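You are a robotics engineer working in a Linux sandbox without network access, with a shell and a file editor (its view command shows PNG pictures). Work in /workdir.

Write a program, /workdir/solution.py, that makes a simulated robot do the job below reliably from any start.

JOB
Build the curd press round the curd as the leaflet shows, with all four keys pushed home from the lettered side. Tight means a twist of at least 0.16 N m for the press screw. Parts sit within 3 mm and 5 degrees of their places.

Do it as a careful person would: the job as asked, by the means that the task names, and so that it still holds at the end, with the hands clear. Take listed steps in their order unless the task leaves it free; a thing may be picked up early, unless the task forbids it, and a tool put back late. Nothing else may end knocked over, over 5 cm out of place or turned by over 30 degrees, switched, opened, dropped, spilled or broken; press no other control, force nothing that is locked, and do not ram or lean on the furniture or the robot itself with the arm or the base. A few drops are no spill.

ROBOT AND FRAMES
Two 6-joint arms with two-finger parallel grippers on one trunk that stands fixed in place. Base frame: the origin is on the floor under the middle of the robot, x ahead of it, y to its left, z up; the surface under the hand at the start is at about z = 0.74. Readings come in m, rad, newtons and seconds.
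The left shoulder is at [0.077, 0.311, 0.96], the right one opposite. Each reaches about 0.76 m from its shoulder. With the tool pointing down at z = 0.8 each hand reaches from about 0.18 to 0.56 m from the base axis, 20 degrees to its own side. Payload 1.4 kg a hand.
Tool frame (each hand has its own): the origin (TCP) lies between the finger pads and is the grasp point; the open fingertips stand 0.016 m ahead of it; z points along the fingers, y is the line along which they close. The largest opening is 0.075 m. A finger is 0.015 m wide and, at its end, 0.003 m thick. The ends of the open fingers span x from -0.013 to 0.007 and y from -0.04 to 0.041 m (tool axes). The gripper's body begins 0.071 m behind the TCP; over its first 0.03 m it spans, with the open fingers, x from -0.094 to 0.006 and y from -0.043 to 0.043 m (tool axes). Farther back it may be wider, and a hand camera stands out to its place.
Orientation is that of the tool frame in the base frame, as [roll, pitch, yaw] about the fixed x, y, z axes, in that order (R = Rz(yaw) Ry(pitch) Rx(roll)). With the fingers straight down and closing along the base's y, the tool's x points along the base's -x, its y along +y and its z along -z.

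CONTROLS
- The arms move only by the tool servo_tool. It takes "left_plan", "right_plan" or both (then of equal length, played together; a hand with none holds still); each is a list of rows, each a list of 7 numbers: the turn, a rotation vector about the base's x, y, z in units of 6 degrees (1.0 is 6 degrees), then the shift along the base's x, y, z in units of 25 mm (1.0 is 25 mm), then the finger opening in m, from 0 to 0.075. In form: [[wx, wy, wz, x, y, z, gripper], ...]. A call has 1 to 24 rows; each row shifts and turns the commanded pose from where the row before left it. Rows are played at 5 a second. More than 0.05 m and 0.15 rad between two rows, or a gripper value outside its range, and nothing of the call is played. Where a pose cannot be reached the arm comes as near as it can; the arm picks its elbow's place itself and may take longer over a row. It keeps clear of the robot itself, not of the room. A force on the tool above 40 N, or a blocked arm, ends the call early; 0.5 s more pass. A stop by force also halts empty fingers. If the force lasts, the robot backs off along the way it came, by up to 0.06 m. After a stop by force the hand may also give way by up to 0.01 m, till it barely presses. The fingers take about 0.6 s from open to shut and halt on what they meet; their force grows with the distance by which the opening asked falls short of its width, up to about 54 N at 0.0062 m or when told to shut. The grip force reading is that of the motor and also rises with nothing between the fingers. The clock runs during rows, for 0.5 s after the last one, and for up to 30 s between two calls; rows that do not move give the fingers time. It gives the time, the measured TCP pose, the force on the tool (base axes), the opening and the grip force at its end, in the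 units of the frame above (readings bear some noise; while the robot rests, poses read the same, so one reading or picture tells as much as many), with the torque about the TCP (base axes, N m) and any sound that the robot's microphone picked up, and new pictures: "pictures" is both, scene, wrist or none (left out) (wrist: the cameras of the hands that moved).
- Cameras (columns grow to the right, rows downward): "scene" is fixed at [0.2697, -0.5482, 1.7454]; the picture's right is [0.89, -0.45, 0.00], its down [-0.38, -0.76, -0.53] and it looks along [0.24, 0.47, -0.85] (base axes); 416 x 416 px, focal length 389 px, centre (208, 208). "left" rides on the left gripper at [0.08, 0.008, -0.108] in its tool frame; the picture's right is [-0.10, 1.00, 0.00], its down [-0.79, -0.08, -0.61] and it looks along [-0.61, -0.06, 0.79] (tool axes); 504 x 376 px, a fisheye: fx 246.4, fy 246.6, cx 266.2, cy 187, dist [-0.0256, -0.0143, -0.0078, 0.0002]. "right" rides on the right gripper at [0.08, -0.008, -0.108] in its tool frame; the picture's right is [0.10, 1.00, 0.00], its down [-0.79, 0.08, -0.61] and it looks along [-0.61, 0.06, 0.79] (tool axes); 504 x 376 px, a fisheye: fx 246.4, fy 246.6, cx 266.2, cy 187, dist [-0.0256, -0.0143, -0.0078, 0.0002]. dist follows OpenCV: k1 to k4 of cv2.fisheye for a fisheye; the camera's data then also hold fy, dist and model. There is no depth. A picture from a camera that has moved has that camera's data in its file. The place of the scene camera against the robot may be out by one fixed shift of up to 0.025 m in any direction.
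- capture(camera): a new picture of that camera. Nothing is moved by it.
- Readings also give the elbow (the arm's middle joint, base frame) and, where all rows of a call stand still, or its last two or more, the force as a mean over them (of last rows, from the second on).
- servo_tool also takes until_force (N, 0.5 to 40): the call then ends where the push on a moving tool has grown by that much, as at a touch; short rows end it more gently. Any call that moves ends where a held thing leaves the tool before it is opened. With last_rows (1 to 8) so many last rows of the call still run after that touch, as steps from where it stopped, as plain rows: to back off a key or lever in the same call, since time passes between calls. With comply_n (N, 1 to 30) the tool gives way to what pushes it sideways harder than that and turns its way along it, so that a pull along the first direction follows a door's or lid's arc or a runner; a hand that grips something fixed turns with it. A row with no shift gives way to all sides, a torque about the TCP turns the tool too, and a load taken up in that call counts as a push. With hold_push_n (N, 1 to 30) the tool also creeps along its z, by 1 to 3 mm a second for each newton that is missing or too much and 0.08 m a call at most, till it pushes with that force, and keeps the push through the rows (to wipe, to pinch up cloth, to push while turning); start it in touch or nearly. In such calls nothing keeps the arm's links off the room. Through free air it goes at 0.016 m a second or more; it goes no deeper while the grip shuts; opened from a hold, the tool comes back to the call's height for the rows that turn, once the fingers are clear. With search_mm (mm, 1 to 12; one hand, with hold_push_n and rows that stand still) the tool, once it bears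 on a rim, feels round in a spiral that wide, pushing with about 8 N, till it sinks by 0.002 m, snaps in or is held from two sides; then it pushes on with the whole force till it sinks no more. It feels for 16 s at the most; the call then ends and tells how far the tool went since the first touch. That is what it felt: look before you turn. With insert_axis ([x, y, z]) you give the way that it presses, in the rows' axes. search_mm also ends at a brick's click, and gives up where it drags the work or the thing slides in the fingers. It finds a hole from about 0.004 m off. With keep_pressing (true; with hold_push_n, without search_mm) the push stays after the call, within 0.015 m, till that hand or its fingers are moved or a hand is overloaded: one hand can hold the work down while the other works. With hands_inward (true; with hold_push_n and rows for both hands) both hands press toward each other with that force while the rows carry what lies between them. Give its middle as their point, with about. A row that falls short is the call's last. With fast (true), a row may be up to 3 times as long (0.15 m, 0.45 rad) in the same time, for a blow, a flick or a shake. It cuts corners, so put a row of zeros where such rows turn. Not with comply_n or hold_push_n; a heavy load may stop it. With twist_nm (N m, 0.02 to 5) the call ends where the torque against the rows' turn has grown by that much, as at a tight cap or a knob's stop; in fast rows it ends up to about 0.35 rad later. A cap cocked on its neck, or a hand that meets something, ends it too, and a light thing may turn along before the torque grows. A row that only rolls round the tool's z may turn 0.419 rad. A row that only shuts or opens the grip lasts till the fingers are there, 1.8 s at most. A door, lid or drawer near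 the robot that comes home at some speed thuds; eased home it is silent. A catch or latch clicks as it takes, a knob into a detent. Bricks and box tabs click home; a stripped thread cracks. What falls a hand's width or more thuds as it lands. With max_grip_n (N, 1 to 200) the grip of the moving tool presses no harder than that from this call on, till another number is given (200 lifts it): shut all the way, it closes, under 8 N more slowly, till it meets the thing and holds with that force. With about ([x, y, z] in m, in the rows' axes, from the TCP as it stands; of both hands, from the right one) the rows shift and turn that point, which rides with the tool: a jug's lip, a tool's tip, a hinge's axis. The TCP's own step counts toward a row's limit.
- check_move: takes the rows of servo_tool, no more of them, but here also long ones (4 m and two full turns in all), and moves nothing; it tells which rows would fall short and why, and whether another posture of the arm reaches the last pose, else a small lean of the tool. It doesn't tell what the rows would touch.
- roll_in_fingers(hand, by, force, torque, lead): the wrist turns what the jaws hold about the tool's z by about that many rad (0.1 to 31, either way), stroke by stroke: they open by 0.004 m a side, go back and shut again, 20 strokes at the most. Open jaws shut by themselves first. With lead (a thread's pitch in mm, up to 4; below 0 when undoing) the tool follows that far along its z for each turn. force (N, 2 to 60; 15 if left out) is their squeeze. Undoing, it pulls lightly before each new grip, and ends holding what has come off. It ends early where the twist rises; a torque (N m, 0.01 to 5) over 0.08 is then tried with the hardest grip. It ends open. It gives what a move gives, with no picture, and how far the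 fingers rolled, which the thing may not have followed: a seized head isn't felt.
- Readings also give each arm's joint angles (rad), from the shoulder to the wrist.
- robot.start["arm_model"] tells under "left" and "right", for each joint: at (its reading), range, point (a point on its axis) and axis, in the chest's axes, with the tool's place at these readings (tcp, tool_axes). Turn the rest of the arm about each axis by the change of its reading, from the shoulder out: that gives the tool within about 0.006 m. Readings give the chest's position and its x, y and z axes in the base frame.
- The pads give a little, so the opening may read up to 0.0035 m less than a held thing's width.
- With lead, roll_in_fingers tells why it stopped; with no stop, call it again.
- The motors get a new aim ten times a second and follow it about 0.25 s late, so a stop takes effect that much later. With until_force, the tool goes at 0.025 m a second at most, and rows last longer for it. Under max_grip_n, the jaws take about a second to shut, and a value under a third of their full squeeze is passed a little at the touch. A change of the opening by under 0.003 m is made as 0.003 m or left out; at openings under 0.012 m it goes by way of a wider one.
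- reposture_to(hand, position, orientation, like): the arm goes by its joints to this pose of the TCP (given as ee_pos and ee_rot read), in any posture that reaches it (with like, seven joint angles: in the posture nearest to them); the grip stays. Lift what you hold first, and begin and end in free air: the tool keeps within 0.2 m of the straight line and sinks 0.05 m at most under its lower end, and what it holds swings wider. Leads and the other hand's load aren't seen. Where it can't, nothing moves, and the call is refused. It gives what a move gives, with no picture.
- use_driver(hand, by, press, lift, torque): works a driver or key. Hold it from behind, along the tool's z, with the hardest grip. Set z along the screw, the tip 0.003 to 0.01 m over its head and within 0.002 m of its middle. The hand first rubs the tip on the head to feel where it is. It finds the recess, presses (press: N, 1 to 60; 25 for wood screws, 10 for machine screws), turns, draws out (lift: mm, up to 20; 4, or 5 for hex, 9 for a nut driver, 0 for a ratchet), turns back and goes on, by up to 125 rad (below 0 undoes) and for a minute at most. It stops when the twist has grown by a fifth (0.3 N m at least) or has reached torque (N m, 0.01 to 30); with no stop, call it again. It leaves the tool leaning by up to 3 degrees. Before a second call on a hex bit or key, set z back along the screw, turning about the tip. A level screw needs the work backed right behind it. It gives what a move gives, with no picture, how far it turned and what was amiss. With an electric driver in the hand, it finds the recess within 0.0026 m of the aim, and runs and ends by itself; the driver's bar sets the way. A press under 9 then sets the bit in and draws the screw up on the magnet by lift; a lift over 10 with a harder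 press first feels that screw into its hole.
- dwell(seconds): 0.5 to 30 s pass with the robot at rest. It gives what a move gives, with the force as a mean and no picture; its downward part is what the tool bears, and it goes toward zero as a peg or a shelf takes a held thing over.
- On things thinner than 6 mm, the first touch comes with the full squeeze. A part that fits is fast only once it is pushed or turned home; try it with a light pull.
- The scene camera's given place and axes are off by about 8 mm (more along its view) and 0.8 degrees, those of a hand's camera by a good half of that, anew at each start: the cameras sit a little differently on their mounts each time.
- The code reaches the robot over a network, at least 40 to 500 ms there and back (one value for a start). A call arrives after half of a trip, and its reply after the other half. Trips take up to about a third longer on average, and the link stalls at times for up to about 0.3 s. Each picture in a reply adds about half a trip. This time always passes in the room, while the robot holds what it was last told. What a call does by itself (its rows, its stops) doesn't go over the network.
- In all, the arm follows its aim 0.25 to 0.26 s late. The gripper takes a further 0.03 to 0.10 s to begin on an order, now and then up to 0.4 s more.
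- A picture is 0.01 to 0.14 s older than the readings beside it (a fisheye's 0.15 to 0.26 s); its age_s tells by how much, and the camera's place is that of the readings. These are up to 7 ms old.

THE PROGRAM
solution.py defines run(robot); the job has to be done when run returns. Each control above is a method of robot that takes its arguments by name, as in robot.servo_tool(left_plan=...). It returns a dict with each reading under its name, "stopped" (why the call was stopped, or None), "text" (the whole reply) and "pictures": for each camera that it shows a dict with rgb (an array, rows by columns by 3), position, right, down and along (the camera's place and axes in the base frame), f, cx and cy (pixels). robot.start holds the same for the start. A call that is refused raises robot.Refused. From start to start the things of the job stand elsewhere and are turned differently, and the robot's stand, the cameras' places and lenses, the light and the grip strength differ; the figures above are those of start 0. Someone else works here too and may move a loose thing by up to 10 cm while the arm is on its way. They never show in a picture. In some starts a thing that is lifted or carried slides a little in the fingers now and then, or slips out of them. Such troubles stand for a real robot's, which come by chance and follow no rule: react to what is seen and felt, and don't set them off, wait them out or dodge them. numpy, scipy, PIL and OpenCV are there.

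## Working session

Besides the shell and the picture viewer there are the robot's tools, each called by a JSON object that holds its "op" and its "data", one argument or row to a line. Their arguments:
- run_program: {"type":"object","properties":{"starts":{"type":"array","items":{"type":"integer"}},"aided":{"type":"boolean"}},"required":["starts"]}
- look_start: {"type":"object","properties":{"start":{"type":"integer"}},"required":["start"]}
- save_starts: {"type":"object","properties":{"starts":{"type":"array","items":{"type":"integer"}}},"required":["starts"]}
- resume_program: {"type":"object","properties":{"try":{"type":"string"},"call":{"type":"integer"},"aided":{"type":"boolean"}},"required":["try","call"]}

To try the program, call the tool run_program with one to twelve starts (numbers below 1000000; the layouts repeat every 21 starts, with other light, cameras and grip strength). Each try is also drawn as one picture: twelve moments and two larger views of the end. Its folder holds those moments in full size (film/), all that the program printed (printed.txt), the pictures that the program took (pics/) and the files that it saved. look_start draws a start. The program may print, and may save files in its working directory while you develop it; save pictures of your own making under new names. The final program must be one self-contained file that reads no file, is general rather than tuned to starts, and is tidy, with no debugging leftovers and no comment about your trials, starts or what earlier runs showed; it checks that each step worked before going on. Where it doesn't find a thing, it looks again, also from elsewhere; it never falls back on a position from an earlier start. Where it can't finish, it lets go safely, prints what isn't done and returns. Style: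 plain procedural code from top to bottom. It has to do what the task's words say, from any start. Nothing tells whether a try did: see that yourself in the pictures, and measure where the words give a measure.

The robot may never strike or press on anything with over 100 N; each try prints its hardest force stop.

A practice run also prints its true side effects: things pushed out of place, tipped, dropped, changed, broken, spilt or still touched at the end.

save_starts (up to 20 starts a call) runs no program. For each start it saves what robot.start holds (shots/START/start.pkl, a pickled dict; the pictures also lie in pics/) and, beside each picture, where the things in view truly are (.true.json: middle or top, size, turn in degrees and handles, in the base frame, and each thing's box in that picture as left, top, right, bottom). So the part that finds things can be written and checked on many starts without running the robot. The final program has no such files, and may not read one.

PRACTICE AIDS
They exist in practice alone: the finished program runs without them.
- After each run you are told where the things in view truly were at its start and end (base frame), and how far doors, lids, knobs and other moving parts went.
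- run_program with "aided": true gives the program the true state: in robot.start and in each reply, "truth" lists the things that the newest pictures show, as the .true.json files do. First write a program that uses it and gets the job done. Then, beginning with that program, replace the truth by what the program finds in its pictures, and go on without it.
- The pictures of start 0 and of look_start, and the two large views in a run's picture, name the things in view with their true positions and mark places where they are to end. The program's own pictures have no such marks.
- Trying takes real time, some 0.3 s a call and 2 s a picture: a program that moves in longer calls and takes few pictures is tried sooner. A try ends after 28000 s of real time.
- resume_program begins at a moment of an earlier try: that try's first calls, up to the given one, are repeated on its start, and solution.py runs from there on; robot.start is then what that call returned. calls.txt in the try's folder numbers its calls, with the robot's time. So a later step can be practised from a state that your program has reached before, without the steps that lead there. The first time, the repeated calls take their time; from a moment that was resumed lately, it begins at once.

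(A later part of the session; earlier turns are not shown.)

```bash
cd /workdir; cat src/d_vision.py src/e_hand.py src/f_state.py
```

```text
# ---------------------------------------------------------------- pictures

MIX = np.array([[0.35, 0.45, 0.2], [0.9, -0.9, 0], [0.3, 0.3, -0.6]], np.float32)


def bulge(view, angle):
    k, square = view.dist, np.minimum(angle, 1.3) ** 2
    return 1 + square * (k[0] + square * (k[1] + square * (k[2] + square * k[3])))


def pixels(view, points):
    """Where points, given in the camera's frame, lie in the picture."""
    x, y, z = points[..., 0], points[..., 1], points[..., 2]
    r = np.hypot(x, y) + 1e-12
    angle = np.arctan2(r, z)
    scale = angle * bulge(view, angle) / r
    return np.stack([x * scale, y * scale], -1) * view.focal + view.centre


def rays(view, uv):
    """Unit directions, in the camera's frame, of places in the picture."""
    xy = (np.asarray(uv, float) - view.centre) / view.focal
    r = np.hypot(xy[..., 0], xy[..., 1]) + 1e-12
    angle = r
    for _ in range(6):
        angle = r / bulge(view, angle)
    return np.concatenate([xy * (np.sin(angle) / r)[..., None], np.cos(angle)[..., None]], -1)


def sample(image, uv):
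    uv = np.asarray(uv, np.float32)
    flat = uv.reshape(-1, 2)
    padded = np.zeros((len(flat) // 256 + 1, 256, 2), np.float32)
    padded.reshape(-1, 2)[:len(flat)] = flat
    values = cv2.remap(image, padded, None, cv2.INTER_LINEAR)
    return values.reshape(-1, *image.shape[2:])[:len(flat)].reshape(*uv.shape[:-1], *image.shape[2:])


def make_view(picture):
    """A picture with its camera's data and its gradients of brightness and colour."""
    rgb = np.asarray(picture["rgb"], np.float32)
    axes = np.column_stack([picture["right"], picture["down"], picture["along"]])
    view = SimpleNamespace(
        rgb=np.asarray(picture["rgb"], np.uint8), dist=picture.get("dist"),
        focal=np.array([picture["f"], picture.get("fy", picture["f"])]), centre=np.array([picture["cx"], picture["cy"]]) - 0.5,
        pose=frame(picture["position"], Rotation.from_matrix(axes).as_matrix()))
    soft = cv2.GaussianBlur(rgb, (0, 0), 0.7)
    channels = cv2.transform(soft, MIX)
    level = cv2.GaussianBlur(channels[..., 0], (0, 0), 2.0)[..., None] + 40
    du, dv = (cv2.resize(cv2.Scharr(channels, -1, *order, scale=1 / 32) / level, None, fx=2, fy=2, interpolation=cv2.INTER_CUBIC)
              for order in ((1, 0), (0, 1)))
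    view.slopes = cv2.merge([cv2.transform(product, np.ones((1, 3))) for product in (du * du, du * dv, dv * dv)])
    view.clear = np.zeros(rgb.shape[:2], np.uint8)
    view.clear[3:-3, 3:-3] = 1
    v, u = np.indices(rgb.shape[:2])
    view.clear[np.hypot(u - view.centre[0], v - view.centre[1]) > 250] = 0
    return view


def is_clear(view, uv):
    return sample(view.clear, uv) > 0


def edge_strength(view, uv, normals):
    """How sharply the picture changes across the normals at uv, less its change along the edge."""
    uu, mixed, vv = np.moveaxis(sample(view.slopes, 2 * uv + 0.5), -1, 0)
    nu, nv = normals[..., 0].astype(np.float32), normals[..., 1].astype(np.float32)
    across = uu * nu ** 2 + mixed * (2 * nu * nv) + vv * nv ** 2
    return np.sqrt(np.maximum(3 * across - 2 * (uu + vv), 0))


# ---------------------------------------------------------------- fitting a shape to a picture

EDGE_FLOOR = 0.025


def hidden_by(boxes, eye, points, margin):
    """Which points the boxes, grown by margin, hide from the eye (or each from its own eye); all in one frame."""
    steps = (1 / (points - eye + 1e-12)).astype(np.float32).T
    low, high = ((side[..., None] - np.atleast_2d(eye).T).astype(np.float32) for side in (boxes[:, 0] - margin, boxes[:, 1] + margin))
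    enter, leave = 0.0, 1.0
    for axis in range(3):
        a, b = low[:, axis] * steps[axis], high[:, axis] * steps[axis]
        enter, leave = np.maximum(enter, np.minimum(a, b)), np.minimum(leave, np.maximum(a, b))
    return (enter < leave).any(0)


def rounded(form, eye, points, tangents, weights):
    """Where the edges of a block show to the eye if they are rounded off."""
    outward = np.sign(points - middle_of(form)) * (tangents == 0)
    core = points - form.fillet * outward
    rim = unit(np.cross(tangents, core - eye))
    rim *= np.sign((rim * outward).sum(1))[:, None]
    contour = (rim * outward >= -0.1).all(1)
    return core + form.fillet * np.where(contour[:, None], rim, unit(outward)), tangents, weights * np.where(contour, 1, 0.15)


def outline(view, form, T, others=(), margin=1.0 * MM):
    """The edge points of form at T that view can see: points and tangents in form's frame, and weights."""
    eye = carry(inv(T), view.pose[:3, 3])
    points, tangents, weights = [form.points], [form.tangents], [form.weights]
    for x, y, radius, bottom, top in form.tubes:
        bearing = np.arctan2(eye[1] - y, eye[0] - x)
        spread = np.arccos(min(1.0, radius / np.hypot(eye[0] - x, eye[1] - y)))
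        n = max(2, round((top - bottom) / (2 * MM)))
        for a in (bearing - spread, bearing + spread):
            points.append([[x + radius * np.cos(a), y + radius * np.sin(a), bottom + (top - bottom) * (i + 0.5) / n] for i in range(n)])
            tangents.append([Z * (top - bottom) / n] * n)
            weights.append(np.ones(n))
    points, tangents, weights = (np.concatenate(a) for a in (points, tangents, weights))
    seen = np.flatnonzero(is_clear(view, pixels(view, carry(inv(view.pose) @ T, points))))
    seen = seen[~hidden_by(form.boxes, eye, points[seen], -0.1 * MM)]
    for other, place in others:
        into = inv(place) @ T
        bounds = np.array([[other.low, other.high]])
        near = seen[hidden_by(bounds, carry(into, eye), carry(into, points[seen]), margin)]
        if len(near):
            seen = np.setdiff1d(seen, near[hidden_by(other.boxes, carry(into, eye), carry(into, points[near]), margin)])
    edges = points[seen], tangents[seen], weights[seen]
    return rounded(form, eye, *edges) if form.fillet else edges


def drawn(view, T, points, tangents):
    """Pixels, unit normals and lengths in pixels of edge pieces."""
    into = inv(view.pose) @ T
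    uv = pixels(view, carry(into, points))
    along = pixels(view, carry(into, points + tangents * 0.1)) - uv
    length = np.hypot(along[:, 0], along[:, 1]) + 1e-9
    return uv, np.column_stack([-along[:, 1], along[:, 0]]) / length[:, None], length * 10


def edge_peaks(view, uv, normals, reach):
    """Offsets and merits of the picture's edges along each normal, within reach pixels."""
    step = 0.5 if reach < 5 else 1.0
    offsets = np.arange(-reach - step, reach + 1.5 * step, step)
    offsets = offsets.astype(np.float32)
    places = np.stack([uv[:, a, None].astype(np.float32) + offsets * normals[:, a, None].astype(np.float32) for a in (0, 1)], -1)
    s = edge_strength(view, places, normals[:, None])
    before, middle, after = s[:, :-2], s[:, 1:-1], s[:, 2:]
    peak = (middle > before) & (middle >= after) & is_clear(view, places[:, 1:-1])
    fine = np.clip((before - after) / np.minimum(2 * (before - 2 * middle + after), -1e-9), -0.5, 0.5)
    return offsets[1:-1] + fine * step, peak * middle ** 2 / (middle ** 2 + EDGE_FLOOR ** 2) * np.sqrt(0.3 + np.minimum(middle / 0.15, 0.7))


def jacobian(view, T, points, normals):
    """How far each edge point moves along its normal for a nudge of T."""
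    arms = points @ T[:3, :3].T
    seen = carry(inv(view.pose), arms + T[:3, 3])
    uv = pixels(view, seen)
    pull = np.column_stack([((pixels(view, seen + 1e-5 * axis) - uv) * normals).sum(1) for axis in view.pose[:3, :3]]) / 1e-5
    return np.column_stack([np.cross(arms, pull), pull])


def firmness(turns, shifts, axes=None):
    """The information matrix of a pose known within turns (degrees) and shifts (mm) along the axes."""
    R = np.kron(np.eye(2), np.eye(3) if axes is None else axes[:3, :3])
    return R @ np.diag(np.r_[np.ones(3) * turns * DEG, np.ones(3) * shifts * MM] ** -2) @ R.T


def match(view, form, T, others=()):
    """The share of the visible outline that lies on edges of the picture, and its length in pixels."""
    points, tangents, weights = outline(view, form, T, others)
    if len(points) < 4:
        return 0.0, 0.0
    uv, normals, length = drawn(view, T, points, tangents)
    offsets, merit = edge_peaks(view, uv, normals, 2)
    weights = weights * length
    return float((merit * np.exp(-offsets ** 2 / 2)).max(1) @ weights / weights.sum()), float(weights.sum())


def fit(view, form, T, known, others=(), blurs=(4, 2.5, 1.5, 1.0, 0.7), prior=None):
    """Move form from T till its outline lies on the picture's edges; known tells how firm the prior pose is."""
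    prior = T if prior is None else prior
    info = known
    for blur in blurs:
        points, tangents, weights = outline(view, form, T, others)
        if len(points) < 6:
            break
        uv, normals, length = drawn(view, T, points, tangents)
        offsets, merit = edge_peaks(view, uv, normals, int(np.ceil(2.5 * blur)))
        J = jacobian(view, T, points, normals)
        weights = weights * np.minimum(length, 4) / 8
        off, move = gap(prior, T), np.zeros(6)
        for _ in range(5):
            rest = offsets - (J @ move).astype(np.float32)[:, None]
            share = merit * np.exp(-np.minimum(rest ** 2 / (2 * blur ** 2), 30))
            share /= share.sum(1, keepdims=True) + 0.15
            w = weights / max(0.4, 0.5 * blur) ** 2
            info = known + J.T @ (J * (w * share.sum(1))[:, None])
            move = np.linalg.solve(info, J.T @ (w * (share * offsets).sum(1)) - known @ off)
        T = nudged(T, move)
    score, length = match(view, form, T, others)
    off = gap(prior, T)
    return SimpleNamespace(pose=T, score=score, length=length, info=info, strain=float(off @ known @ off))


def slides(view, form, T, reach, others=(), count=3):
    """The few shifts of form across the line of sight, within reach pixels, that best match the picture."""
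    points, tangents, weights = outline(view, form, T, others)
    if len(points) < 6:
        return [T]
    some = slice(None, None, max(1, len(points) // 150))
    uv, normals, length = drawn(view, T, points[some], tangents[some])
    steps = np.arange(-reach, reach + 1, 1.5)
    grid = np.stack(np.meshgrid(steps, steps), -1)
    places = uv.astype(np.float32) + grid[:, :, None].astype(np.float32)
    s = edge_strength(view, places, normals)
    merit = np.where(is_clear(view, places), s / (s + 2 * EDGE_FLOOR), 0.2) @ (weights[some] * length)
    merit = merit.astype(np.float32)
    peaks = np.argwhere(merit >= cv2.dilate(merit, np.ones((3, 3))))
    peaks = sorted(peaks, key=lambda p: -merit[tuple(p)])[:count]
    middle = carry(inv(view.pose) @ T, points.mean(0))
    at = pixels(view, middle)
    return [shifted(T, view.pose[:3, :3] @ (rays(view, at + grid[tuple(p)]) * norm(middle) - middle)) for p in peaks]


def locate(view, form, T, known, others=(), reach=12):
    """fit, begun at several places round T; the best of them."""
    blurs = (3, 2, 1.5) if reach < 20 else (6, 4.5, 3, 2, 1.5)
    fits = [fit(view, form, start, known, others, blurs, T) for start in slides(view, form, T, reach, others)]
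    return fit(view, form, max(fits, key=lambda f: f.score - 0.004 * f.strain).pose, known, others, (1.0, 0.7), T)


# ---------------------------------------------------------------- the gripper in its own camera

FINGER_OUTLINES = np.array([
    [[-48, 1.0, -41], [-40.9, 1.7, -26.2], [-6.3, 0.1, 14.2], [7.5, 0.2, 16.3], [7.8, 2.0, 15.5], [8.0, 6.3, -12.7], [8.7, 23.2, -54.2], [8.3, 23.7, -62]],
    [[-46.7, 1.9, -32.4], [-28, 1.0, -10.3], [-9.7, 0.0, 11.8], [7.5, 0.2, 16.3], [7.8, 2.0, 15.5], [8.1, 6.7, -12.9], [8.1, 22.3, -50.1], [5.1, 24.4, -64.8]]])


def finger_outlines(arm):
    """The two fingers' outlines, as their camera sees them, in mm in the tool's frame."""
    return [(line + [0, arm.width / MM / 2, 0]) * [1, s * arm.side, 1] for line, s in zip(FINGER_OUTLINES, BOTH)]


def mask_gripper(view, arm):
    def trace(line):
        points = np.concatenate([np.linspace(a, b, 5) for a, b in zip(line, line[1:])])
        return np.round(pixels(view, carry(inv(arm.camera.local), points * MM))).astype(np.int32)

    covered = np.zeros_like(view.clear)
    for line in finger_outlines(arm):
        cv2.fillPoly(covered, [trace(np.vstack([line, line[-1] - 15 * Z, line[0] - 15 * Z]))], 1)
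    rail = trace(np.array([[6, y, -62] for y in (-200, -50, 0, 50, 200)]))
    cv2.fillPoly(covered, [np.vstack([rail, [[600, 500], [-100, 500]]]).astype(np.int32)], 1)
    view.clear[cv2.dilate(covered, cv2.getStructuringElement(cv2.MORPH_ELLIPSE, (7, 7))) > 0] = 0


# ---------------------------------------------------------------- what is known: a tree of poses and their joint covariance

SKEW = 1.5 * DEG
WOBBLE = 0.35 * DEG


class Node(SimpleNamespace):
    """A pose in the tree; it equals only itself."""
    __eq__, __hash__ = object.__eq__, object.__hash__


def spread(turns, shifts, axes=np.eye(3)):
    """The covariance of a pose known within turns (degrees) and shifts (mm) along the axes."""
    R = np.kron(np.eye(2), axes[:3, :3])
    return R @ np.diag(np.r_[np.ones(3) * turns * DEG, np.ones(3) * shifts * MM] ** 2) @ R.T


def add_node(parent, local, covariance, **more):
    first = len(job.covariance)
    job.covariance = np.pad(job.covariance, (0, len(covariance)))
    job.covariance[first:, first:] = covariance
    job.nodes.append(Node(parent=parent, local=local, slot=slice(first, len(job.covariance)), errors=None, **more))
    return job.nodes[-1]


def add_arm(name):
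    """An arm hangs on a shoulder and carries a camera; each of its joints reads off by a fixed and a changing angle."""
    side = SIDE[name]
    shoulder = add_node(None, frame([0.06, 0.3 * side, 0.96], rx(0.3 * DEG * side) @ ry(-0.7 * DEG)), spread(0.5, 3))
    arm = add_node(shoulder, None, np.diag(np.repeat([SKEW, WOBBLE], 6) ** 2), name=name, side=side, held=None, view=None)
    arm.errors = np.zeros(12)
    arm.camera = add_node(arm, nominal_mount(side), spread(0.5, 4.5))
    return arm


def attach(thing, parent, local, covariance):
    """Forget all that was known of where a thing is, and put it anew on a parent (None: the room)."""
    job.covariance[thing.slot] = job.covariance[:, thing.slot] = 0
    job.covariance[thing.slot, thing.slot] = covariance
    thing.parent, thing.local = parent, local


def loosen(thing, covariance):
    job.covariance[thing.slot, thing.slot] += covariance


def true_joints(arm, q):
    return q + arm.errors[:6] + arm.errors[6:]


def pose_of(node):
    if node is None:
        return np.eye(4)
    return pose_of(node.parent) @ (node.local if node.errors is None else chain(node.side, true_joints(node, node.q))[2])


def lever(offset):
    """What a nudge of a rigid body amounts to at a point that lies off its origin."""
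    M = np.eye(6)
    M[3:, :3] = np.cross(np.eye(3), offset).T
    return M


def joint_jacobian(side, q):
    axes, points, T = chain(side, q)
    return np.swapaxes(np.concatenate([axes, np.cross(axes, T[..., None, :3, 3] - points)], -1), -1, -2)


def sensitivity(node, point):
    """How each unknown nudges a node, taken at a point that rides with it."""
    J = np.zeros((6, len(job.covariance)))
    while node is not None:
        own = lever(point - pose_of(node)[:3, 3]) @ np.kron(np.eye(2), pose_of(node.parent)[:3, :3])
        J[:, node.slot] = own if node.errors is None else np.tile(own @ joint_jacobian(node.side, true_joints(node, node.q)), 2)
        node = node.parent
    return J


def relation(node, other, point=None):
    """The sensitivity and the covariance of a node's pose relative to another."""
    point = pose_of(node)[:3, 3] if point is None else point
    H = sensitivity(node, point) - sensitivity(other, point)
    return H, H @ job.covariance @ H.T


def learn(H, before, off, after):
    """Take in that a relation, known within before, has turned out to be off by off, within after."""
    gain = job.covariance @ H.T @ np.linalg.inv(before)
    job.covariance -= gain @ (before - after) @ gain.T
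    job.covariance = (job.covariance + job.covariance.T) / 2
    change = gain @ off
    for node in job.nodes:
        if node.errors is not None:
            node.errors = node.errors + change[node.slot]
        elif node.local is not None:
            node.local = nudged(node.local, change[node.slot])


def age_wobble(arm):
    """What was learnt of the changing part of an arm's errors fades as its posture changes."""
    keep = np.exp(-0.5 * (norm(arm.q - arm.q_seen) / 0.8) ** 2 - 0.008 * (norm(arm.q - arm.q_seen) > 0.002))
    rows = np.arange(arm.slot.start + 6, arm.slot.stop)
    arm.errors[6:] *= keep
    job.covariance[rows] *= keep
    job.covariance[:, rows] *= keep
    job.covariance[rows, rows] += (1 - keep ** 2) * WOBBLE ** 2
    arm.q_seen = arm.q


def take_readings(reply):
    for arm in job.arms:
        read = frame(reply[arm.name + "_ee_pos"], Rotation.from_euler("xyz", reply[arm.name + "_ee_rot"]).as_matrix())
        arm.q = joints_for(arm.side, shifted(read, -np.array([0.06, 0.3 * arm.side, 0.96])))
        if np.isnan(arm.q).any():
            arm.q = np.delete(reply[arm.name + "_joint angles"], 2)
        arm.width = reply[arm.name + "_gripper_width"]
        arm.force = np.array(reply[arm.name + "_contact_force"])
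        arm.torque = np.array(reply[arm.name + "_ft_torque"])


# ---------------------------------------------------------------- seeing things

def take_view(arm, picture):
    age_wobble(arm)
    arm.view = make_view(picture)
    other = other_arm(arm)
    arm.view.camera, arm.view.screens = arm.camera, arm_solids(other, other.q, other.width)
    mask_gripper(arm.view, arm)


def edges_only(points, tangents, weights):
    return SimpleNamespace(points=points, tangents=tangents, weights=weights, boxes=np.zeros((0, 2, 3)), tubes=[], fillet=0)


def find_camera(arm, picture):
    """Learn how the camera sits on the gripper from the outline of the fingers."""
    fingers = shape([block(1, 1, -200, -199)], lines=[pair for line in finger_outlines(arm) for pair in zip(line, line[1:])])
    view, tool = make_view(picture), pose_of(arm)
    view.pose = pose_of(arm.camera)
    H, before = relation(arm, arm.camera)
    before += spread(0.4, [0.3, 0.3, 0.6], tool)
    found = locate(view, fingers, tool, np.linalg.inv(before), reach=24)
    learn(H, before, gap(tool, found.pose), np.linalg.inv(found.info))


def known_things():
    return [thing for thing in job.things if thing.local is not None]


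def in_the_way(thing, view):
    """The other things, with their poses, that may hide a part of this one."""
    points = carry(pose_of(thing), thing.form.points[::max(1, len(thing.form.points) // 80)])
    others = [(other.form, pose_of(other)) for other in known_things() if other is not thing] + view.screens
    return [(form, T) for form, T in others
            if hidden_by(np.array([[form.low, form.high]]), carry(inv(T), view.pose[:3, 3]), carry(inv(T), points), 8 * MM).any()]


def expectation(view, thing, point):
    """The relation of a thing to a camera, with what no picture can tell added to its covariance."""
    H, covariance = relation(thing, view.camera, point)
    sight = point - view.pose[:3, 3]
    covariance += spread(0.15, 0.1 + 0.7 * norm(sight))
    covariance[3:, 3:] += np.outer(sight, sight) * 0.003 ** 2
    return H, covariance


def doubt_in_pixels(view, covariance, T, point):
    """How far a point that rides with a pose may be from where it is expected in a picture."""
    sight = point - view.pose[:3, 3]
    across = (np.eye(3) - np.outer(unit(sight), unit(sight))) @ lever(point - T[:3, 3])[3:]
    return np.sqrt(np.linalg.eigvalsh(across @ covariance @ across.T)[-1]) / norm(sight) * view.focal[0]


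def get_bearings(view):
    """Learn roughly where a camera is from all the things at rest that it sees, taken as one."""
    view.pose = pose_of(view.camera)
    seen = []
    for thing in known_things():
        T = pose_of(thing)
        if thing.parent not in job.arms and is_clear(view, pixels(view, carry(inv(view.pose) @ T, thing.form.points[::5]))).any():
            points, tangents, weights = outline(view, thing.form, T, in_the_way(thing, view))
            seen.append((weights @ drawn(view, T, points, tangents)[2], thing, carry(T, points), tangents @ T[:3, :3].T, weights))
    if sum(item[0] for item in seen) < 150:
        return
    anchor = max(seen, key=lambda item: item[0])[1]
    points, tangents, weights = (np.concatenate([item[i] for item in seen]) for i in (2, 3, 4))
    T, thin = frame(points.mean(0)), len(points) // 700 + 1
    H, before = expectation(view, anchor, T[:3, 3])
    doubt = doubt_in_pixels(view, before, T, T[:3, 3])
    if doubt > 1.5:
        scene = edges_only(points[::thin] - T[:3, 3], tangents[::thin] * thin, weights[::thin])
        found = locate(view, scene, T, np.linalg.inv(before), reach=min(30, 6 + 3 * doubt))
        if found.score > 0.3:
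            seen_to = np.linalg.inv(np.linalg.inv(found.info - np.linalg.inv(before) + firmness(30, 300)) + spread(0.3, 0.8))
            after = np.linalg.inv(np.linalg.inv(before) + seen_to)
            learn(H, before, gap(T, found.pose), after)


def sighting(view, thing):
    """Fit a thing in a picture, near where it is believed to be."""
    view.pose, T = pose_of(view.camera), pose_of(thing)
    H, before = expectation(view, thing, T[:3, 3])
    doubt = doubt_in_pixels(view, before, T, carry(T, middle_of(thing.form)))
    others = in_the_way(thing, view)
    if doubt > 2:
        found = locate(view, thing.form, T, np.linalg.inv(before), others, min(30, 3 + 2 * doubt))
    else:
        found = fit(view, thing.form, T, np.linalg.inv(before), others, (3, 2, 1.5, 1.0, 0.7))
    found.lesson = H, before, gap(T, found.pose), np.linalg.inv(found.info)
    return found
```

```bash
cd /workdir; cat src/g_find.py src/h_room.py
```

```text
# ---------------------------------------------------------------- finding things

# Each colour in log(red / green), log(green / blue) and log brightness: its mean, its scatter, and how the first two go with the third.
COLOURS = {
    "pale": ((0.15, 0.32, 5.11), (0.045, 0.07, 0.28), (-0.22, -0.35)),
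    "oak": ((0.32, 0.56, 4.69), (0.065, 0.11, 0.45), (-0.26, -0.24)),
    "walnut": ((0.45, 0.45, 4.13), (0.11, 0.12, 0.5), (-0.14, -0.09)),
    "white": ((0.05, 0.12, 5.25), (0.04, 0.05, 0.26), (-0.1, -0.26)),
    "red": ((0.82, 0.29, 4.31), (0.16, 0.11, 0.4), (-0.22, -0.18)),
    "blue": ((-0.2, -0.16, 4.62), (0.14, 0.11, 0.4), (-0.06, 0.05)),
    "brass": ((0.3, 1.1, 4.52), (0.09, 0.22, 0.4), (-0.29, -0.42)),
    "black": ((0.09, 0.13, 3.9), (0.07, 0.09, 0.45), (0.0, -0.05)),
    "green": ((-0.21, 0.18, 5.02), (0.07, 0.06, 0.4), (0.15, -0.15))}
PASSES_FOR = {"pale": {"oak": 0.4, "white": 0.8}, "oak": {"pale": 0.5, "walnut": 0.4}, "walnut": {"oak": 0.25, "red": 0.2}, "white": {"pale": 0.1}}


def likeness(rgb, colour):
    """How much pixels look like a colour, from 0 to 1."""
    logs = np.log(np.asarray(rgb, np.float32) + 12)
    a, b, bright = logs[..., 0] - logs[..., 1], logs[..., 1] - logs[..., 2], logs.mean(-1)
    odds = {}
    for name, (mean, scatter, slope) in COLOURS.items():
        c = bright - mean[2]
        square = ((a - mean[0] - slope[0] * c) / scatter[0]) ** 2 + ((b - mean[1] - slope[1] * c) / scatter[1]) ** 2 + (c / scatter[2]) ** 2
        odds[name] = (1 + square / 12) ** -7.5 / float(np.prod(scatter)) ** 0.5
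    return sum(odds[name] * share for name, share in {colour: 1.0, **PASSES_FOR.get(colour, {})}.items()) / sum(odds.values())


def colour_match(view, thing, T):
    """How well the colour of a thing shows on its visible faces."""
    skin = thing.form.skin[::max(1, len(thing.form.skin) // 400)]
    if thing in job.trays:
        rim = thing.kind.form.points[thing.kind.form.points[:, 2] > -0.1 * MM]
        inner, outer = (pixels(view, carry(inv(view.pose) @ T, rim * scale)) for scale in (0.95, 1.09))
        both = is_clear(view, inner) & is_clear(view, outer)
        return float(np.mean(likeness(sample(view.rgb, inner), "pale") * likeness(sample(view.rgb, outer), "green") * both) / max(both.mean(), 0.1))
    skin = skin[skin[:, 2] > 46 * MM] if thing.form is SCREW else skin
    for form, place in [(thing.form, T)] + in_the_way(thing, view):
        skin = skin[~hidden_by(form.boxes, carry(inv(place), view.pose[:3, 3]), carry(inv(place) @ T, skin), 0)]
    uv = pixels(view, carry(inv(view.pose) @ T, skin))
    uv = uv[is_clear(view, uv)]
    return float(likeness(sample(view.rgb, uv), thing.kind.colour).mean()) if len(uv) else 0.0


def silhouette(form, R, level):
    """Points round the outline, seen from above, of what reaches up to level, from the shape's middle; and their outward directions."""
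    area = np.zeros((1000, 1000), np.uint8)
    boxes = (corners_of(form.boxes) - middle_of(form)) @ R.T
    for corners in boxes[boxes[..., 2].max(1) - boxes[..., 2].min() >= level * MM]:
        cv2.fillConvexPoly(area, cv2.convexHull(np.round(corners[:, :2] * 2000 + 500).astype(np.int32)), 1)
    ring = max(cv2.findContours(area, cv2.RETR_EXTERNAL, cv2.CHAIN_APPROX_NONE)[0], key=len)[:, 0]
    along = np.roll(ring, -3, 0) - np.roll(ring, 3, 0)
    some = np.linspace(0, len(ring), 36, endpoint=False).astype(int) + len(ring) // 72
    return (ring[some] - 500) / 2000, np.arctan2(along[some, 0], -along[some, 1])


def accounted_for(view):
    """Where a picture shows the room beyond the table, or parts that are already known."""
    covered = np.zeros_like(view.clear)
    green = cv2.morphologyEx((likeness(view.rgb, "green") > 0.7).astype(np.uint8), cv2.MORPH_OPEN, np.ones((5, 5)))
    patches = [p for p in cv2.findContours(green, cv2.RETR_EXTERNAL, cv2.CHAIN_APPROX_SIMPLE)[0] if cv2.contourArea(p) > 2500]
    if patches:
        table = cv2.fillConvexPoly(covered.copy(), cv2.convexHull(np.vstack(patches)), 1)
        covered = 1 - cv2.dilate(table, np.ones((25, 25)))
    for thing in known_things():
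        if thing not in job.trays:
            for box in thing.form.boxes:
                points = carry(inv(view.pose) @ pose_of(thing), np.stack(np.meshgrid(*np.linspace(*box, 3).T), -1).reshape(-1, 3))
                if points[:, 2].min() > 0:
                    cv2.fillConvexPoly(covered, cv2.convexHull(np.round(pixels(view, points)).astype(np.int32)), 1)
    return covered


def top_view(view, plane, cell, colour):
    """For a grid of points on a level: how much an edge shows there in each of twelve directions, and how much a colour."""
    uv = pixels(view, carry(inv(view.pose), plane))
    clear = (cv2.erode(is_clear(view, uv).astype(np.uint8), np.ones((3, 3))) > 0) & (sample(view.taken, uv) == 0)
    rgb = sample(cv2.GaussianBlur(view.rgb, (0, 0), max(0.5, 0.3 * cell / MM)), uv).astype(np.float32)
    channels = cv2.transform(rgb, MIX)
    channels /= cv2.GaussianBlur(channels[..., 0], (0, 0), 2.0)[..., None] + 40
    du, dv = (cv2.Scharr(channels, -1, *order, scale=1 / 32) for order in ((1, 0), (0, 1)))
    cosine, sine = (du * du - dv * dv).sum(-1), (2 * du * dv).sum(-1)
    strength = np.hypot(cosine, sine) + (0.6 * EDGE_FLOOR) ** 2
    edges = [np.maximum(cosine * float(np.cos(2 * a)) + sine * float(np.sin(2 * a)), 0) / strength for a in np.arange(12) * np.pi / 12]
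    return [np.where(clear, cv2.blur(edge ** 3, (3, 3)), 0.2) for edge in edges], np.where(clear, likeness(rgb, colour), 0.3)


def guesses(view, kind, R, levels, period, region, count):
    """The places within region where a top view of the picture looks most like a kind of part lying as R."""
    size = norm(kind.form.high - kind.form.low)
    cell = float(np.clip(size / 60, 1.5 * MM, 5 * MM))
    rim = int(size / 2 / cell) + 4
    xs, ys = (np.arange(a - rim * cell, b + rim * cell, cell) for a, b in zip(*region))
    yaws = np.arange(0, period, np.clip(4 * cell / size / DEG, 3, 10)) * DEG
    merit = np.zeros((len(yaws), (len(ys) - 2 * rim) // 2, (len(xs) - 2 * rim) // 2), np.float32)

    def at(image, offset):
        j, i = rim + np.round(offset).astype(int)
        return image[i::2, j::2][:merit.shape[1], :merit.shape[2]]

    for level in levels:
        plane = np.stack(np.broadcast_arrays(xs[None], ys[:, None], (TABLE + TRAY) / 2 + level * MM), -1)
        edges, colour = top_view(view, plane, cell, kind.colour)
        points, outward = silhouette(kind.form, R, level)
        for total, yaw in zip(merit, yaws):
            for point, a in zip(points @ rz(yaw)[:2, :2].T / cell, outward + yaw):
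                step = 2 * np.array([np.cos(a), np.sin(a)])
                total += at(edges[round(a / np.pi * 12) % 12], point) + 0.6 * at(colour, point - step) - 0.4 * at(colour, point + step)
    found = []
    for _ in range(count):
        k, i, j = np.unravel_index(merit.argmax(), merit.shape)
        point = plane[rim + 2 * i, rim + 2 * j]
        sight = point - view.pose[:3, 3]
        point = point + sight / sight[2] * (ground(point[None])[0] - (TABLE + TRAY) / 2) * (size < 0.28)
        found.append((merit[k, i, j] / len(levels), frame(point, rz(yaws[k]) @ R) @ frame(-middle_of(kind.form))))
        merit[np.abs(wrap(yaws - yaws[k], period * DEG)) < 20 * DEG, max(0, i - 2):i + 3, max(0, j - 2):j + 3] = 0
    return found


def ground(points):
    """The height of the table or tray under points."""
    height = np.full(len(points), TABLE)
    for tray in job.trays:
        if tray.local is not None:
            height[(np.abs(carry(inv(tray.local), points))[:, :2] <= tray.form.high[:2]).all(1)] = TRAY
    return height


def settled(thing, T):
    """The pose in which a thing comes to rest from T, and how closely that is known."""
    form = thing.form
    if thing in job.trays or form is BASE:
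        return frame([*T[:2, 3], TABLE + 45 * MM if form is BASE else TRAY], rz(yaw_of(T))), (0.2, 0.5)
    body = np.vstack([form.points, form.skin])
    centre = -8 * MM * Y if "key" in thing.name else 44 * MM * Z if form is SCREW else middle_of(form)
    for _ in range(3):
        points = carry(T, body)
        need = ground(points) - points[:, 2]
        arms = (points - carry(T, centre))[need > need.max() - 20 * MM]
        need = need[need > need.max() - 20 * MM]
        some = slice(None, None, max(1, len(need) // 250))
        tilt_x, tilt_y, rise = linprog([0, 0, 1], -np.column_stack([arms[:, 1], -arms[:, 0], np.ones(len(arms))])[some], -need[some],
                                       bounds=[(-0.12, 0.12)] * 2 + [(None, None)]).x
        T = shifted(pivot(carry(T, centre), [tilt_x, tilt_y, 0]) @ T, rise * Z)
        if np.hypot(tilt_x, tilt_y) < 0.01:
            break
    heights = ground(np.vstack([carry(T, body) + 3 * MM * way for way in (X, -X, Y, -Y)]))
    return T, (5, 2.5) if np.ptp(heights) > 0 or form is SCREW else (1.5, 0.7) if "key" in thing.name else (0.4, 0.5)


def lay(thing, T, yaw_doubt=4, place_doubt=5):
    """Believe that a thing lies at rest about at T."""
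    T, (tilt_doubt, height_doubt) = settled(thing, T)
    M = lever(T[:3, 3] - carry(T, middle_of(thing.form)))
    attach(thing, None, T, M @ spread([tilt_doubt, tilt_doubt, yaw_doubt], [place_doubt, place_doubt, height_doubt]) @ M.T)


def overlaps(thing, T):
    """Whether a thing at T would share its room with another part."""
    points = carry(T, thing.form.skin[::max(1, len(thing.form.skin) // 200)])
    return any(inside(carry(inv(pose_of(other)), points), other.form.boxes).mean() > 0.12
               for other in known_things() if other is not thing and other not in job.trays)


def evidence(view, thing, found):
    """How well a fit bears out that the thing is there, from 0 to 1, and how much that counts."""
    whole = SimpleNamespace(**{**vars(view), "clear": np.ones_like(view.clear)})
    points, tangents, weights = outline(whole, thing.form, found.pose)
    if found.length < 25:
        return 0.0, 0.0
    share = found.length / max(found.length, weights @ drawn(view, found.pose, points, tangents)[2])
    sharpness = min(1.0, 0.3 / norm(found.pose[:3, 3] - view.pose[:3, 3]))
    return found.score * min(1.0, 0.4 + colour_match(view, thing, found.pose)) - 0.003 * found.strain, (share * sharpness) ** 2


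def verdict(marks):
    score, weight = np.array(marks).T
    return (score @ weight + 0.03) / (weight.sum() + 0.15)


def confirm(thing, views):
    """Whether the views show a thing about where it is believed to be; if so its pose is learnt, else forgotten."""
    thing.mark = verdict([evidence(view, thing, sighting(view, thing)) for view in views])
    if thing.mark < 0.33:
        thing.local = None
        return False
    for view in views:
        observe(view, thing)
    return True


def find(thing, views, region, rests=None, count=6):
    """Search the views for a thing within region; if it is there, learn its pose."""
    options, thing.local = [], None
    for view in views:
        view.pose = pose_of(view.camera)
        view.taken = accounted_for(view)
        for rest in rests or thing.kind.rests:
            options += [(merit, T, view) for merit, T in guesses(view, thing.kind, *rest, region, count)]
    best, tried = (0.0, None), []
    for _, T, view in sorted(options, key=lambda o: -o[0]):
        if len(tried) >= 2 * count or any(norm(gap(T, U)[3:]) < 4 * MM and norm(gap(T, U)[:3]) < 6 * DEG for U in tried):
            continue
        lay(thing, T)
        if overlaps(thing, thing.local):
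            continue
        tried.append(T)
        found = sighting(view, thing)
        marks = [evidence(view, thing, found)]
        if marks[0][0] < max(0.3, best[0] - 0.1):
            continue
        lay(thing, found.pose, 1.5, 1.5)
        marks += [evidence(other, thing, sighting(other, thing)) for other in views if other is not view]
        if verdict(marks) > best[0] and not overlaps(thing, thing.local):
            best = verdict(marks), thing.local
    thing.local, thing.mark = None, best[0]
    if best[0] < 0.37:
        return False
    lay(thing, best[1], 2, 2)
    for view in views:
        observe(view, thing)
    return True


def credible(found):
    return found.score > 0.45 and found.length > 30 and found.strain < 40


def observe(view, thing):
    """Learn from a picture where a thing is, if it shows about where it is believed to be."""
    found = sighting(view, thing)
    if credible(found):
        learn(*found.lesson)


def keep_view(arm):
    """The arm's newest picture, with its camera's pose as an unknown of its own, so that it stays of use."""
    view, here = arm.view, pose_of(arm.camera)
    view.camera = add_node(None, here, np.zeros((6, 6)))
    copy = np.eye(len(job.covariance))
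    copy[view.camera.slot] = sensitivity(arm.camera, here[:3, 3])
    job.covariance = copy @ job.covariance @ copy.T
    return view


def add_thing(name, side=0):
    job.things.append(add_node(None, None, np.zeros((6, 6)), name=name, kind=KINDS[name], form=KINDS[name].form, seat=None,
                               last_seen=np.array([0.42, 0.33 * side, TRAY])))
    return job.things[-1]


def find_tray(arm, tray, views):
    """Find a tray by its outline and its racked parts together, and then each of these parts in its rack."""
    racks = [(name, frame(np.array(place) * MM, R)) for name, place, R in RACKS[arm.name]]
    tray.form = laden(tray.kind.form, [(KINDS[name].form, T) for name, T in racks])
    found = find(tray, views[:1], side_region(arm, 0.3, 0.62, 0.15, 0.5))
    for view in views * found:
        get_bearings(view)
        observe(view, tray)
    tray.form = tray.kind.form
    if found:
        parts = [add_thing(name, arm.side) for name, _ in racks]
        for part, (_, T) in zip(parts, racks):
            attach(part, tray, T, spread([0.6, 0.6, 0.8], [1.2, 1.2, 0.4]))
        for part in parts:
            confirm(part, views)
    return found


def side_region(arm, near=0.24, far=0.68, inner=0.0, outer=0.6):
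    return (near, min(inner * arm.side, outer * arm.side)), (far, max(inner * arm.side, outer * arm.side))


def keyhole_signs(view, base):
    """For each keyhole that a picture could show, on either side: a vote for the base's lettered side being its -y, and its weight."""
    view.pose, T, votes = pose_of(view.camera), pose_of(base), []
    eye = carry(inv(T), view.pose[:3, 3])
    for end, side in itertools.product(BOTH, BOTH):
        hole = np.array([100 * end, 65 * side, -18.7]) * MM
        patch = hole + np.array([[[x + dx, 0, dz] for dx in (-2, 0, 2) for dz in (-2, 0, 2)] for x in (0, -11, 11)]) * MM
        uv = pixels(view, carry(inv(view.pose) @ T, patch))
        size = 9 * MM * side * unit(eye - hole)[1] / norm(eye - hole) * view.focal[0]
        hidden = any(hidden_by(form.boxes, carry(inv(U), view.pose[:3, 3]), carry(inv(U) @ T, hole[None]), 4 * MM)[0] for form, U in in_the_way(base, view))
        if size > 2.5 and is_clear(view, uv).all() and not hidden:
            light = sample(view.rgb, uv).mean((1, 2)) + 3
            votes.append((-side * np.clip((0.85 - light[0] / light[1:].min()) / 0.15, -1, 1), size - 2))
    return votes


# ---------------------------------------------------------------- room to move

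def solid(*blocks):
    return SimpleNamespace(boxes=np.array(blocks), low=np.min(blocks, (0, 1)), high=np.max(blocks, (0, 1)))


TRUNK = solid(block(280, 860, 800, 865, x=28), block(70, 70, 860, 1500, x=-30))
BEYOND_REACH = solid(block(400, 2000, 740, 1000, x=900))
LINK = solid(block(300, 80, -40, 75, x=125))


def gripper_solid(opening):
    reach = opening / MM / 2
    return solid(*[block(8 - back, thick, top, bottom, x=(8 + back) / 2, y=s * (reach + thick / 2)) for s in BOTH
                   for back, thick, top, bottom in ((-16, 4, 2, 16), (-30, 7, -14, 2), (-50, 15, -35, -14), (-78, 24, -60, -35))],
                 block(106, 100, -101, -60, x=-41), block(76, 76, -275, -101, x=-44), block(115, 40, -150, -100, x=48))


def gripper_balls(opening):
    """Balls, as x, y, z and radius in the tool's frame, that cover the gripper."""
    balls = [(x, s * (opening / MM / 2 + r), z, r) for s in BOTH
             for z, back, r in ((14.5, -8, 1.5), (8, -13, 2), (0, -20, 2.6), (-10, -28, 3.2), (-22, -38, 5), (-36, -54, 8), (-50, -70, 11.5))
             for x in np.linspace(back + r, 9 - r, 4)]
    balls += [(x, y, -76, 20) for x in (-78, -53, -28, -3) for y in (-34, 0, 34)]
    balls += [(-44, 0, -110, 48), (-44, 0, -160, 48), (87, 0, -117, 28), (55, 0, -128, 18), (25, 0, -135, 18)]
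    return np.array(balls) * MM


def posture(arm, T):
    """The joint readings at which the tool truly is at T."""
    return joints_for(arm.side, inv(pose_of(arm.parent)) @ T) - true_joints(arm, 0)


def tool_at(arm, q):
    return pose_of(arm.parent) @ chain(arm.side, true_joints(arm, q))[2]


def arm_solids(arm, q, opening):
    axes, points, T = chain(arm.side, true_joints(arm, q))
    shoulder = pose_of(arm.parent)
    links = [(unit(b - a), a) for a, b in zip(points[1:3], points[2:4])]
    return [(gripper_solid(opening), shoulder @ T)] + [
        (LINK, shoulder @ frame(start, np.column_stack([way, axes[1], np.cross(way, axes[1])]))) for way, start in links]


def other_arm(arm):
    return job.arms[arm is job.arms[0]]


def obstacles(*but):
    """The shapes and poses of all that the arms have to keep clear of, besides each other."""
    things = [(thing.form, pose_of(thing)) for thing in known_things() if thing not in but]
    cleats = [(solid(*CLEATS[hand]), tray.local) for hand, tray in zip(HANDS, job.trays) if tray.local is not None]
    return things + cleats + [(TRUNK, np.eye(4)), (BEYOND_REACH, np.eye(4))]


def box_distance(points, low, high):
    beyond = np.maximum(low.astype(np.float32) - points, points - high.astype(np.float32))
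    outside = np.maximum(beyond, 0)
    return np.sqrt(np.einsum("ij,ij->i", outside, outside)) + np.minimum(np.maximum(np.maximum(beyond[:, 0], beyond[:, 1]), beyond[:, 2]), 0)


def clearance(centres, radii, solids, far=30 * MM, floor=TABLE):
    """For each set of balls, the least distance to the table and the solids, up to far."""
    flat = centres.reshape(-1, 3).astype(np.float32)
    radii = np.broadcast_to(radii, centres.shape[:-1]).ravel().astype(np.float32)
    room = np.minimum(flat[:, 2] - floor - radii, far)
    for form, T in solids:
        corners = carry(T, corners_of([np.array([form.low, form.high])])[0])
        near = np.arange(len(flat))
        for axis in (2, 1, 0):
            near = near[np.abs(flat[near, axis] - corners[:, axis].mean()) < np.ptp(corners[:, axis]) / 2 + radii[near] + far]
        local = carry(inv(T), flat[near]).astype(np.float32)
        for box in form.boxes if len(near) else ():
            room[near] = np.minimum(room[near], box_distance(local, *box) - radii[near])
    return room.reshape(centres.shape[:-1]).min(-1, initial=far)


def arm_room(arm, q, opening, solids, load=(), floor=TABLE):
    """The clearance of an arm at each of the postures q; load are points that ride with the tool."""
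    _, points, T = chain(arm.side, true_joints(arm, q))
    balls = np.vstack([gripper_balls(opening), np.pad(np.reshape(load, (-1, 3)), ((0, 0), (0, 1)))])
    links = [points[..., 2, :] + share * (points[..., 3, :] - points[..., 2, :]) for share in (0, 0.25, 0.5, 0.75, 1)]
    centres = np.concatenate([carry(T, balls[:, :3]), np.stack(links, -2)], -2)
    return clearance(carry(pose_of(arm.parent), centres), np.r_[balls[:, 3], [55 * MM] * 5], solids, floor=floor)


def load_of(arm):
    if arm.held is None:
        return ()
    return carry(arm.held.local, arm.held.form.points[::max(1, len(arm.held.form.points) // 150)])


def raised(arm, q, height):
    """A posture with the tool higher up, leaning outward as far as that takes."""
    T = tool_at(arm, q)
    across = unit(np.cross(T[:3, 3] - pose_of(arm.parent)[:3, 3], Z))
    options = posture(arm, nudged(T, np.array([[*across * lean, 0, 0, height] for lean in np.arange(0, 1, 0.1)])))
    possible = (leeway(options) > min(0.05, leeway(q)) - 1e-6) & (np.abs(options - q).max(1) < 1.5)
    return options[possible.argmax()] if possible.any() else q - [0, height / 0.4, 0, 0, 0, 0]


def arch(start, over_start, over_goal, goal):
    t = np.linspace(0, 1, 16 + int(np.abs(goal - start) @ [25, 25, 20, 10, 10, 8]))[:, None]
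    s = 1 - t
    return s ** 5 * start + (5 * s ** 4 * t + 10 * s ** 3 * t ** 2) * over_start + (10 * s ** 2 * t ** 3 + 5 * s * t ** 4) * over_goal + t ** 5 * goal


def route(arm, goal, opening):
    """Postures that lead clear of everything to the posture goal, arching as high as needed; None if there are none."""
    other, load, ends = other_arm(arm), load_of(arm), np.array([arm.q, goal])
    hazards = [(obstacles(arm.held), 20 * MM), (arm_solids(other, other.q, other.width), 30 * MM)]
    rooms = [arm_room(arm, ends, opening, solids, load) for solids, _ in hazards]
    heights = np.array([0, 30, 60, 100, 150, 220]) * MM
    overs = [[raised(arm, q, height) for height in heights] for q in ends]
    best = -7 * MM, None
    for i, j in sorted(itertools.product(range(len(heights)), repeat=2), key=lambda pair: pair[0] ** 2 + pair[1] ** 2):
        path = arch(arm.q, overs[0][i], overs[1][j], goal)
        if leeway(path).min() < min(0.03, leeway(ends).min()) - 0.01:
            continue
        away = norm(tool_at(arm, path)[:, None, :3, 3] - tool_at(arm, ends)[:, :3, 3])
        spare = min((arm_room(arm, path, opening, solids, load) - np.minimum(wanted, (room - 1 * MM + 0.15 * away).min(1))).min()
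                    for (solids, wanted), room in zip(hazards, rooms))
        best = max(best, (spare, path), key=lambda pair: pair[0])
        if spare >= -1e-6:
            break
    return best[1]
```

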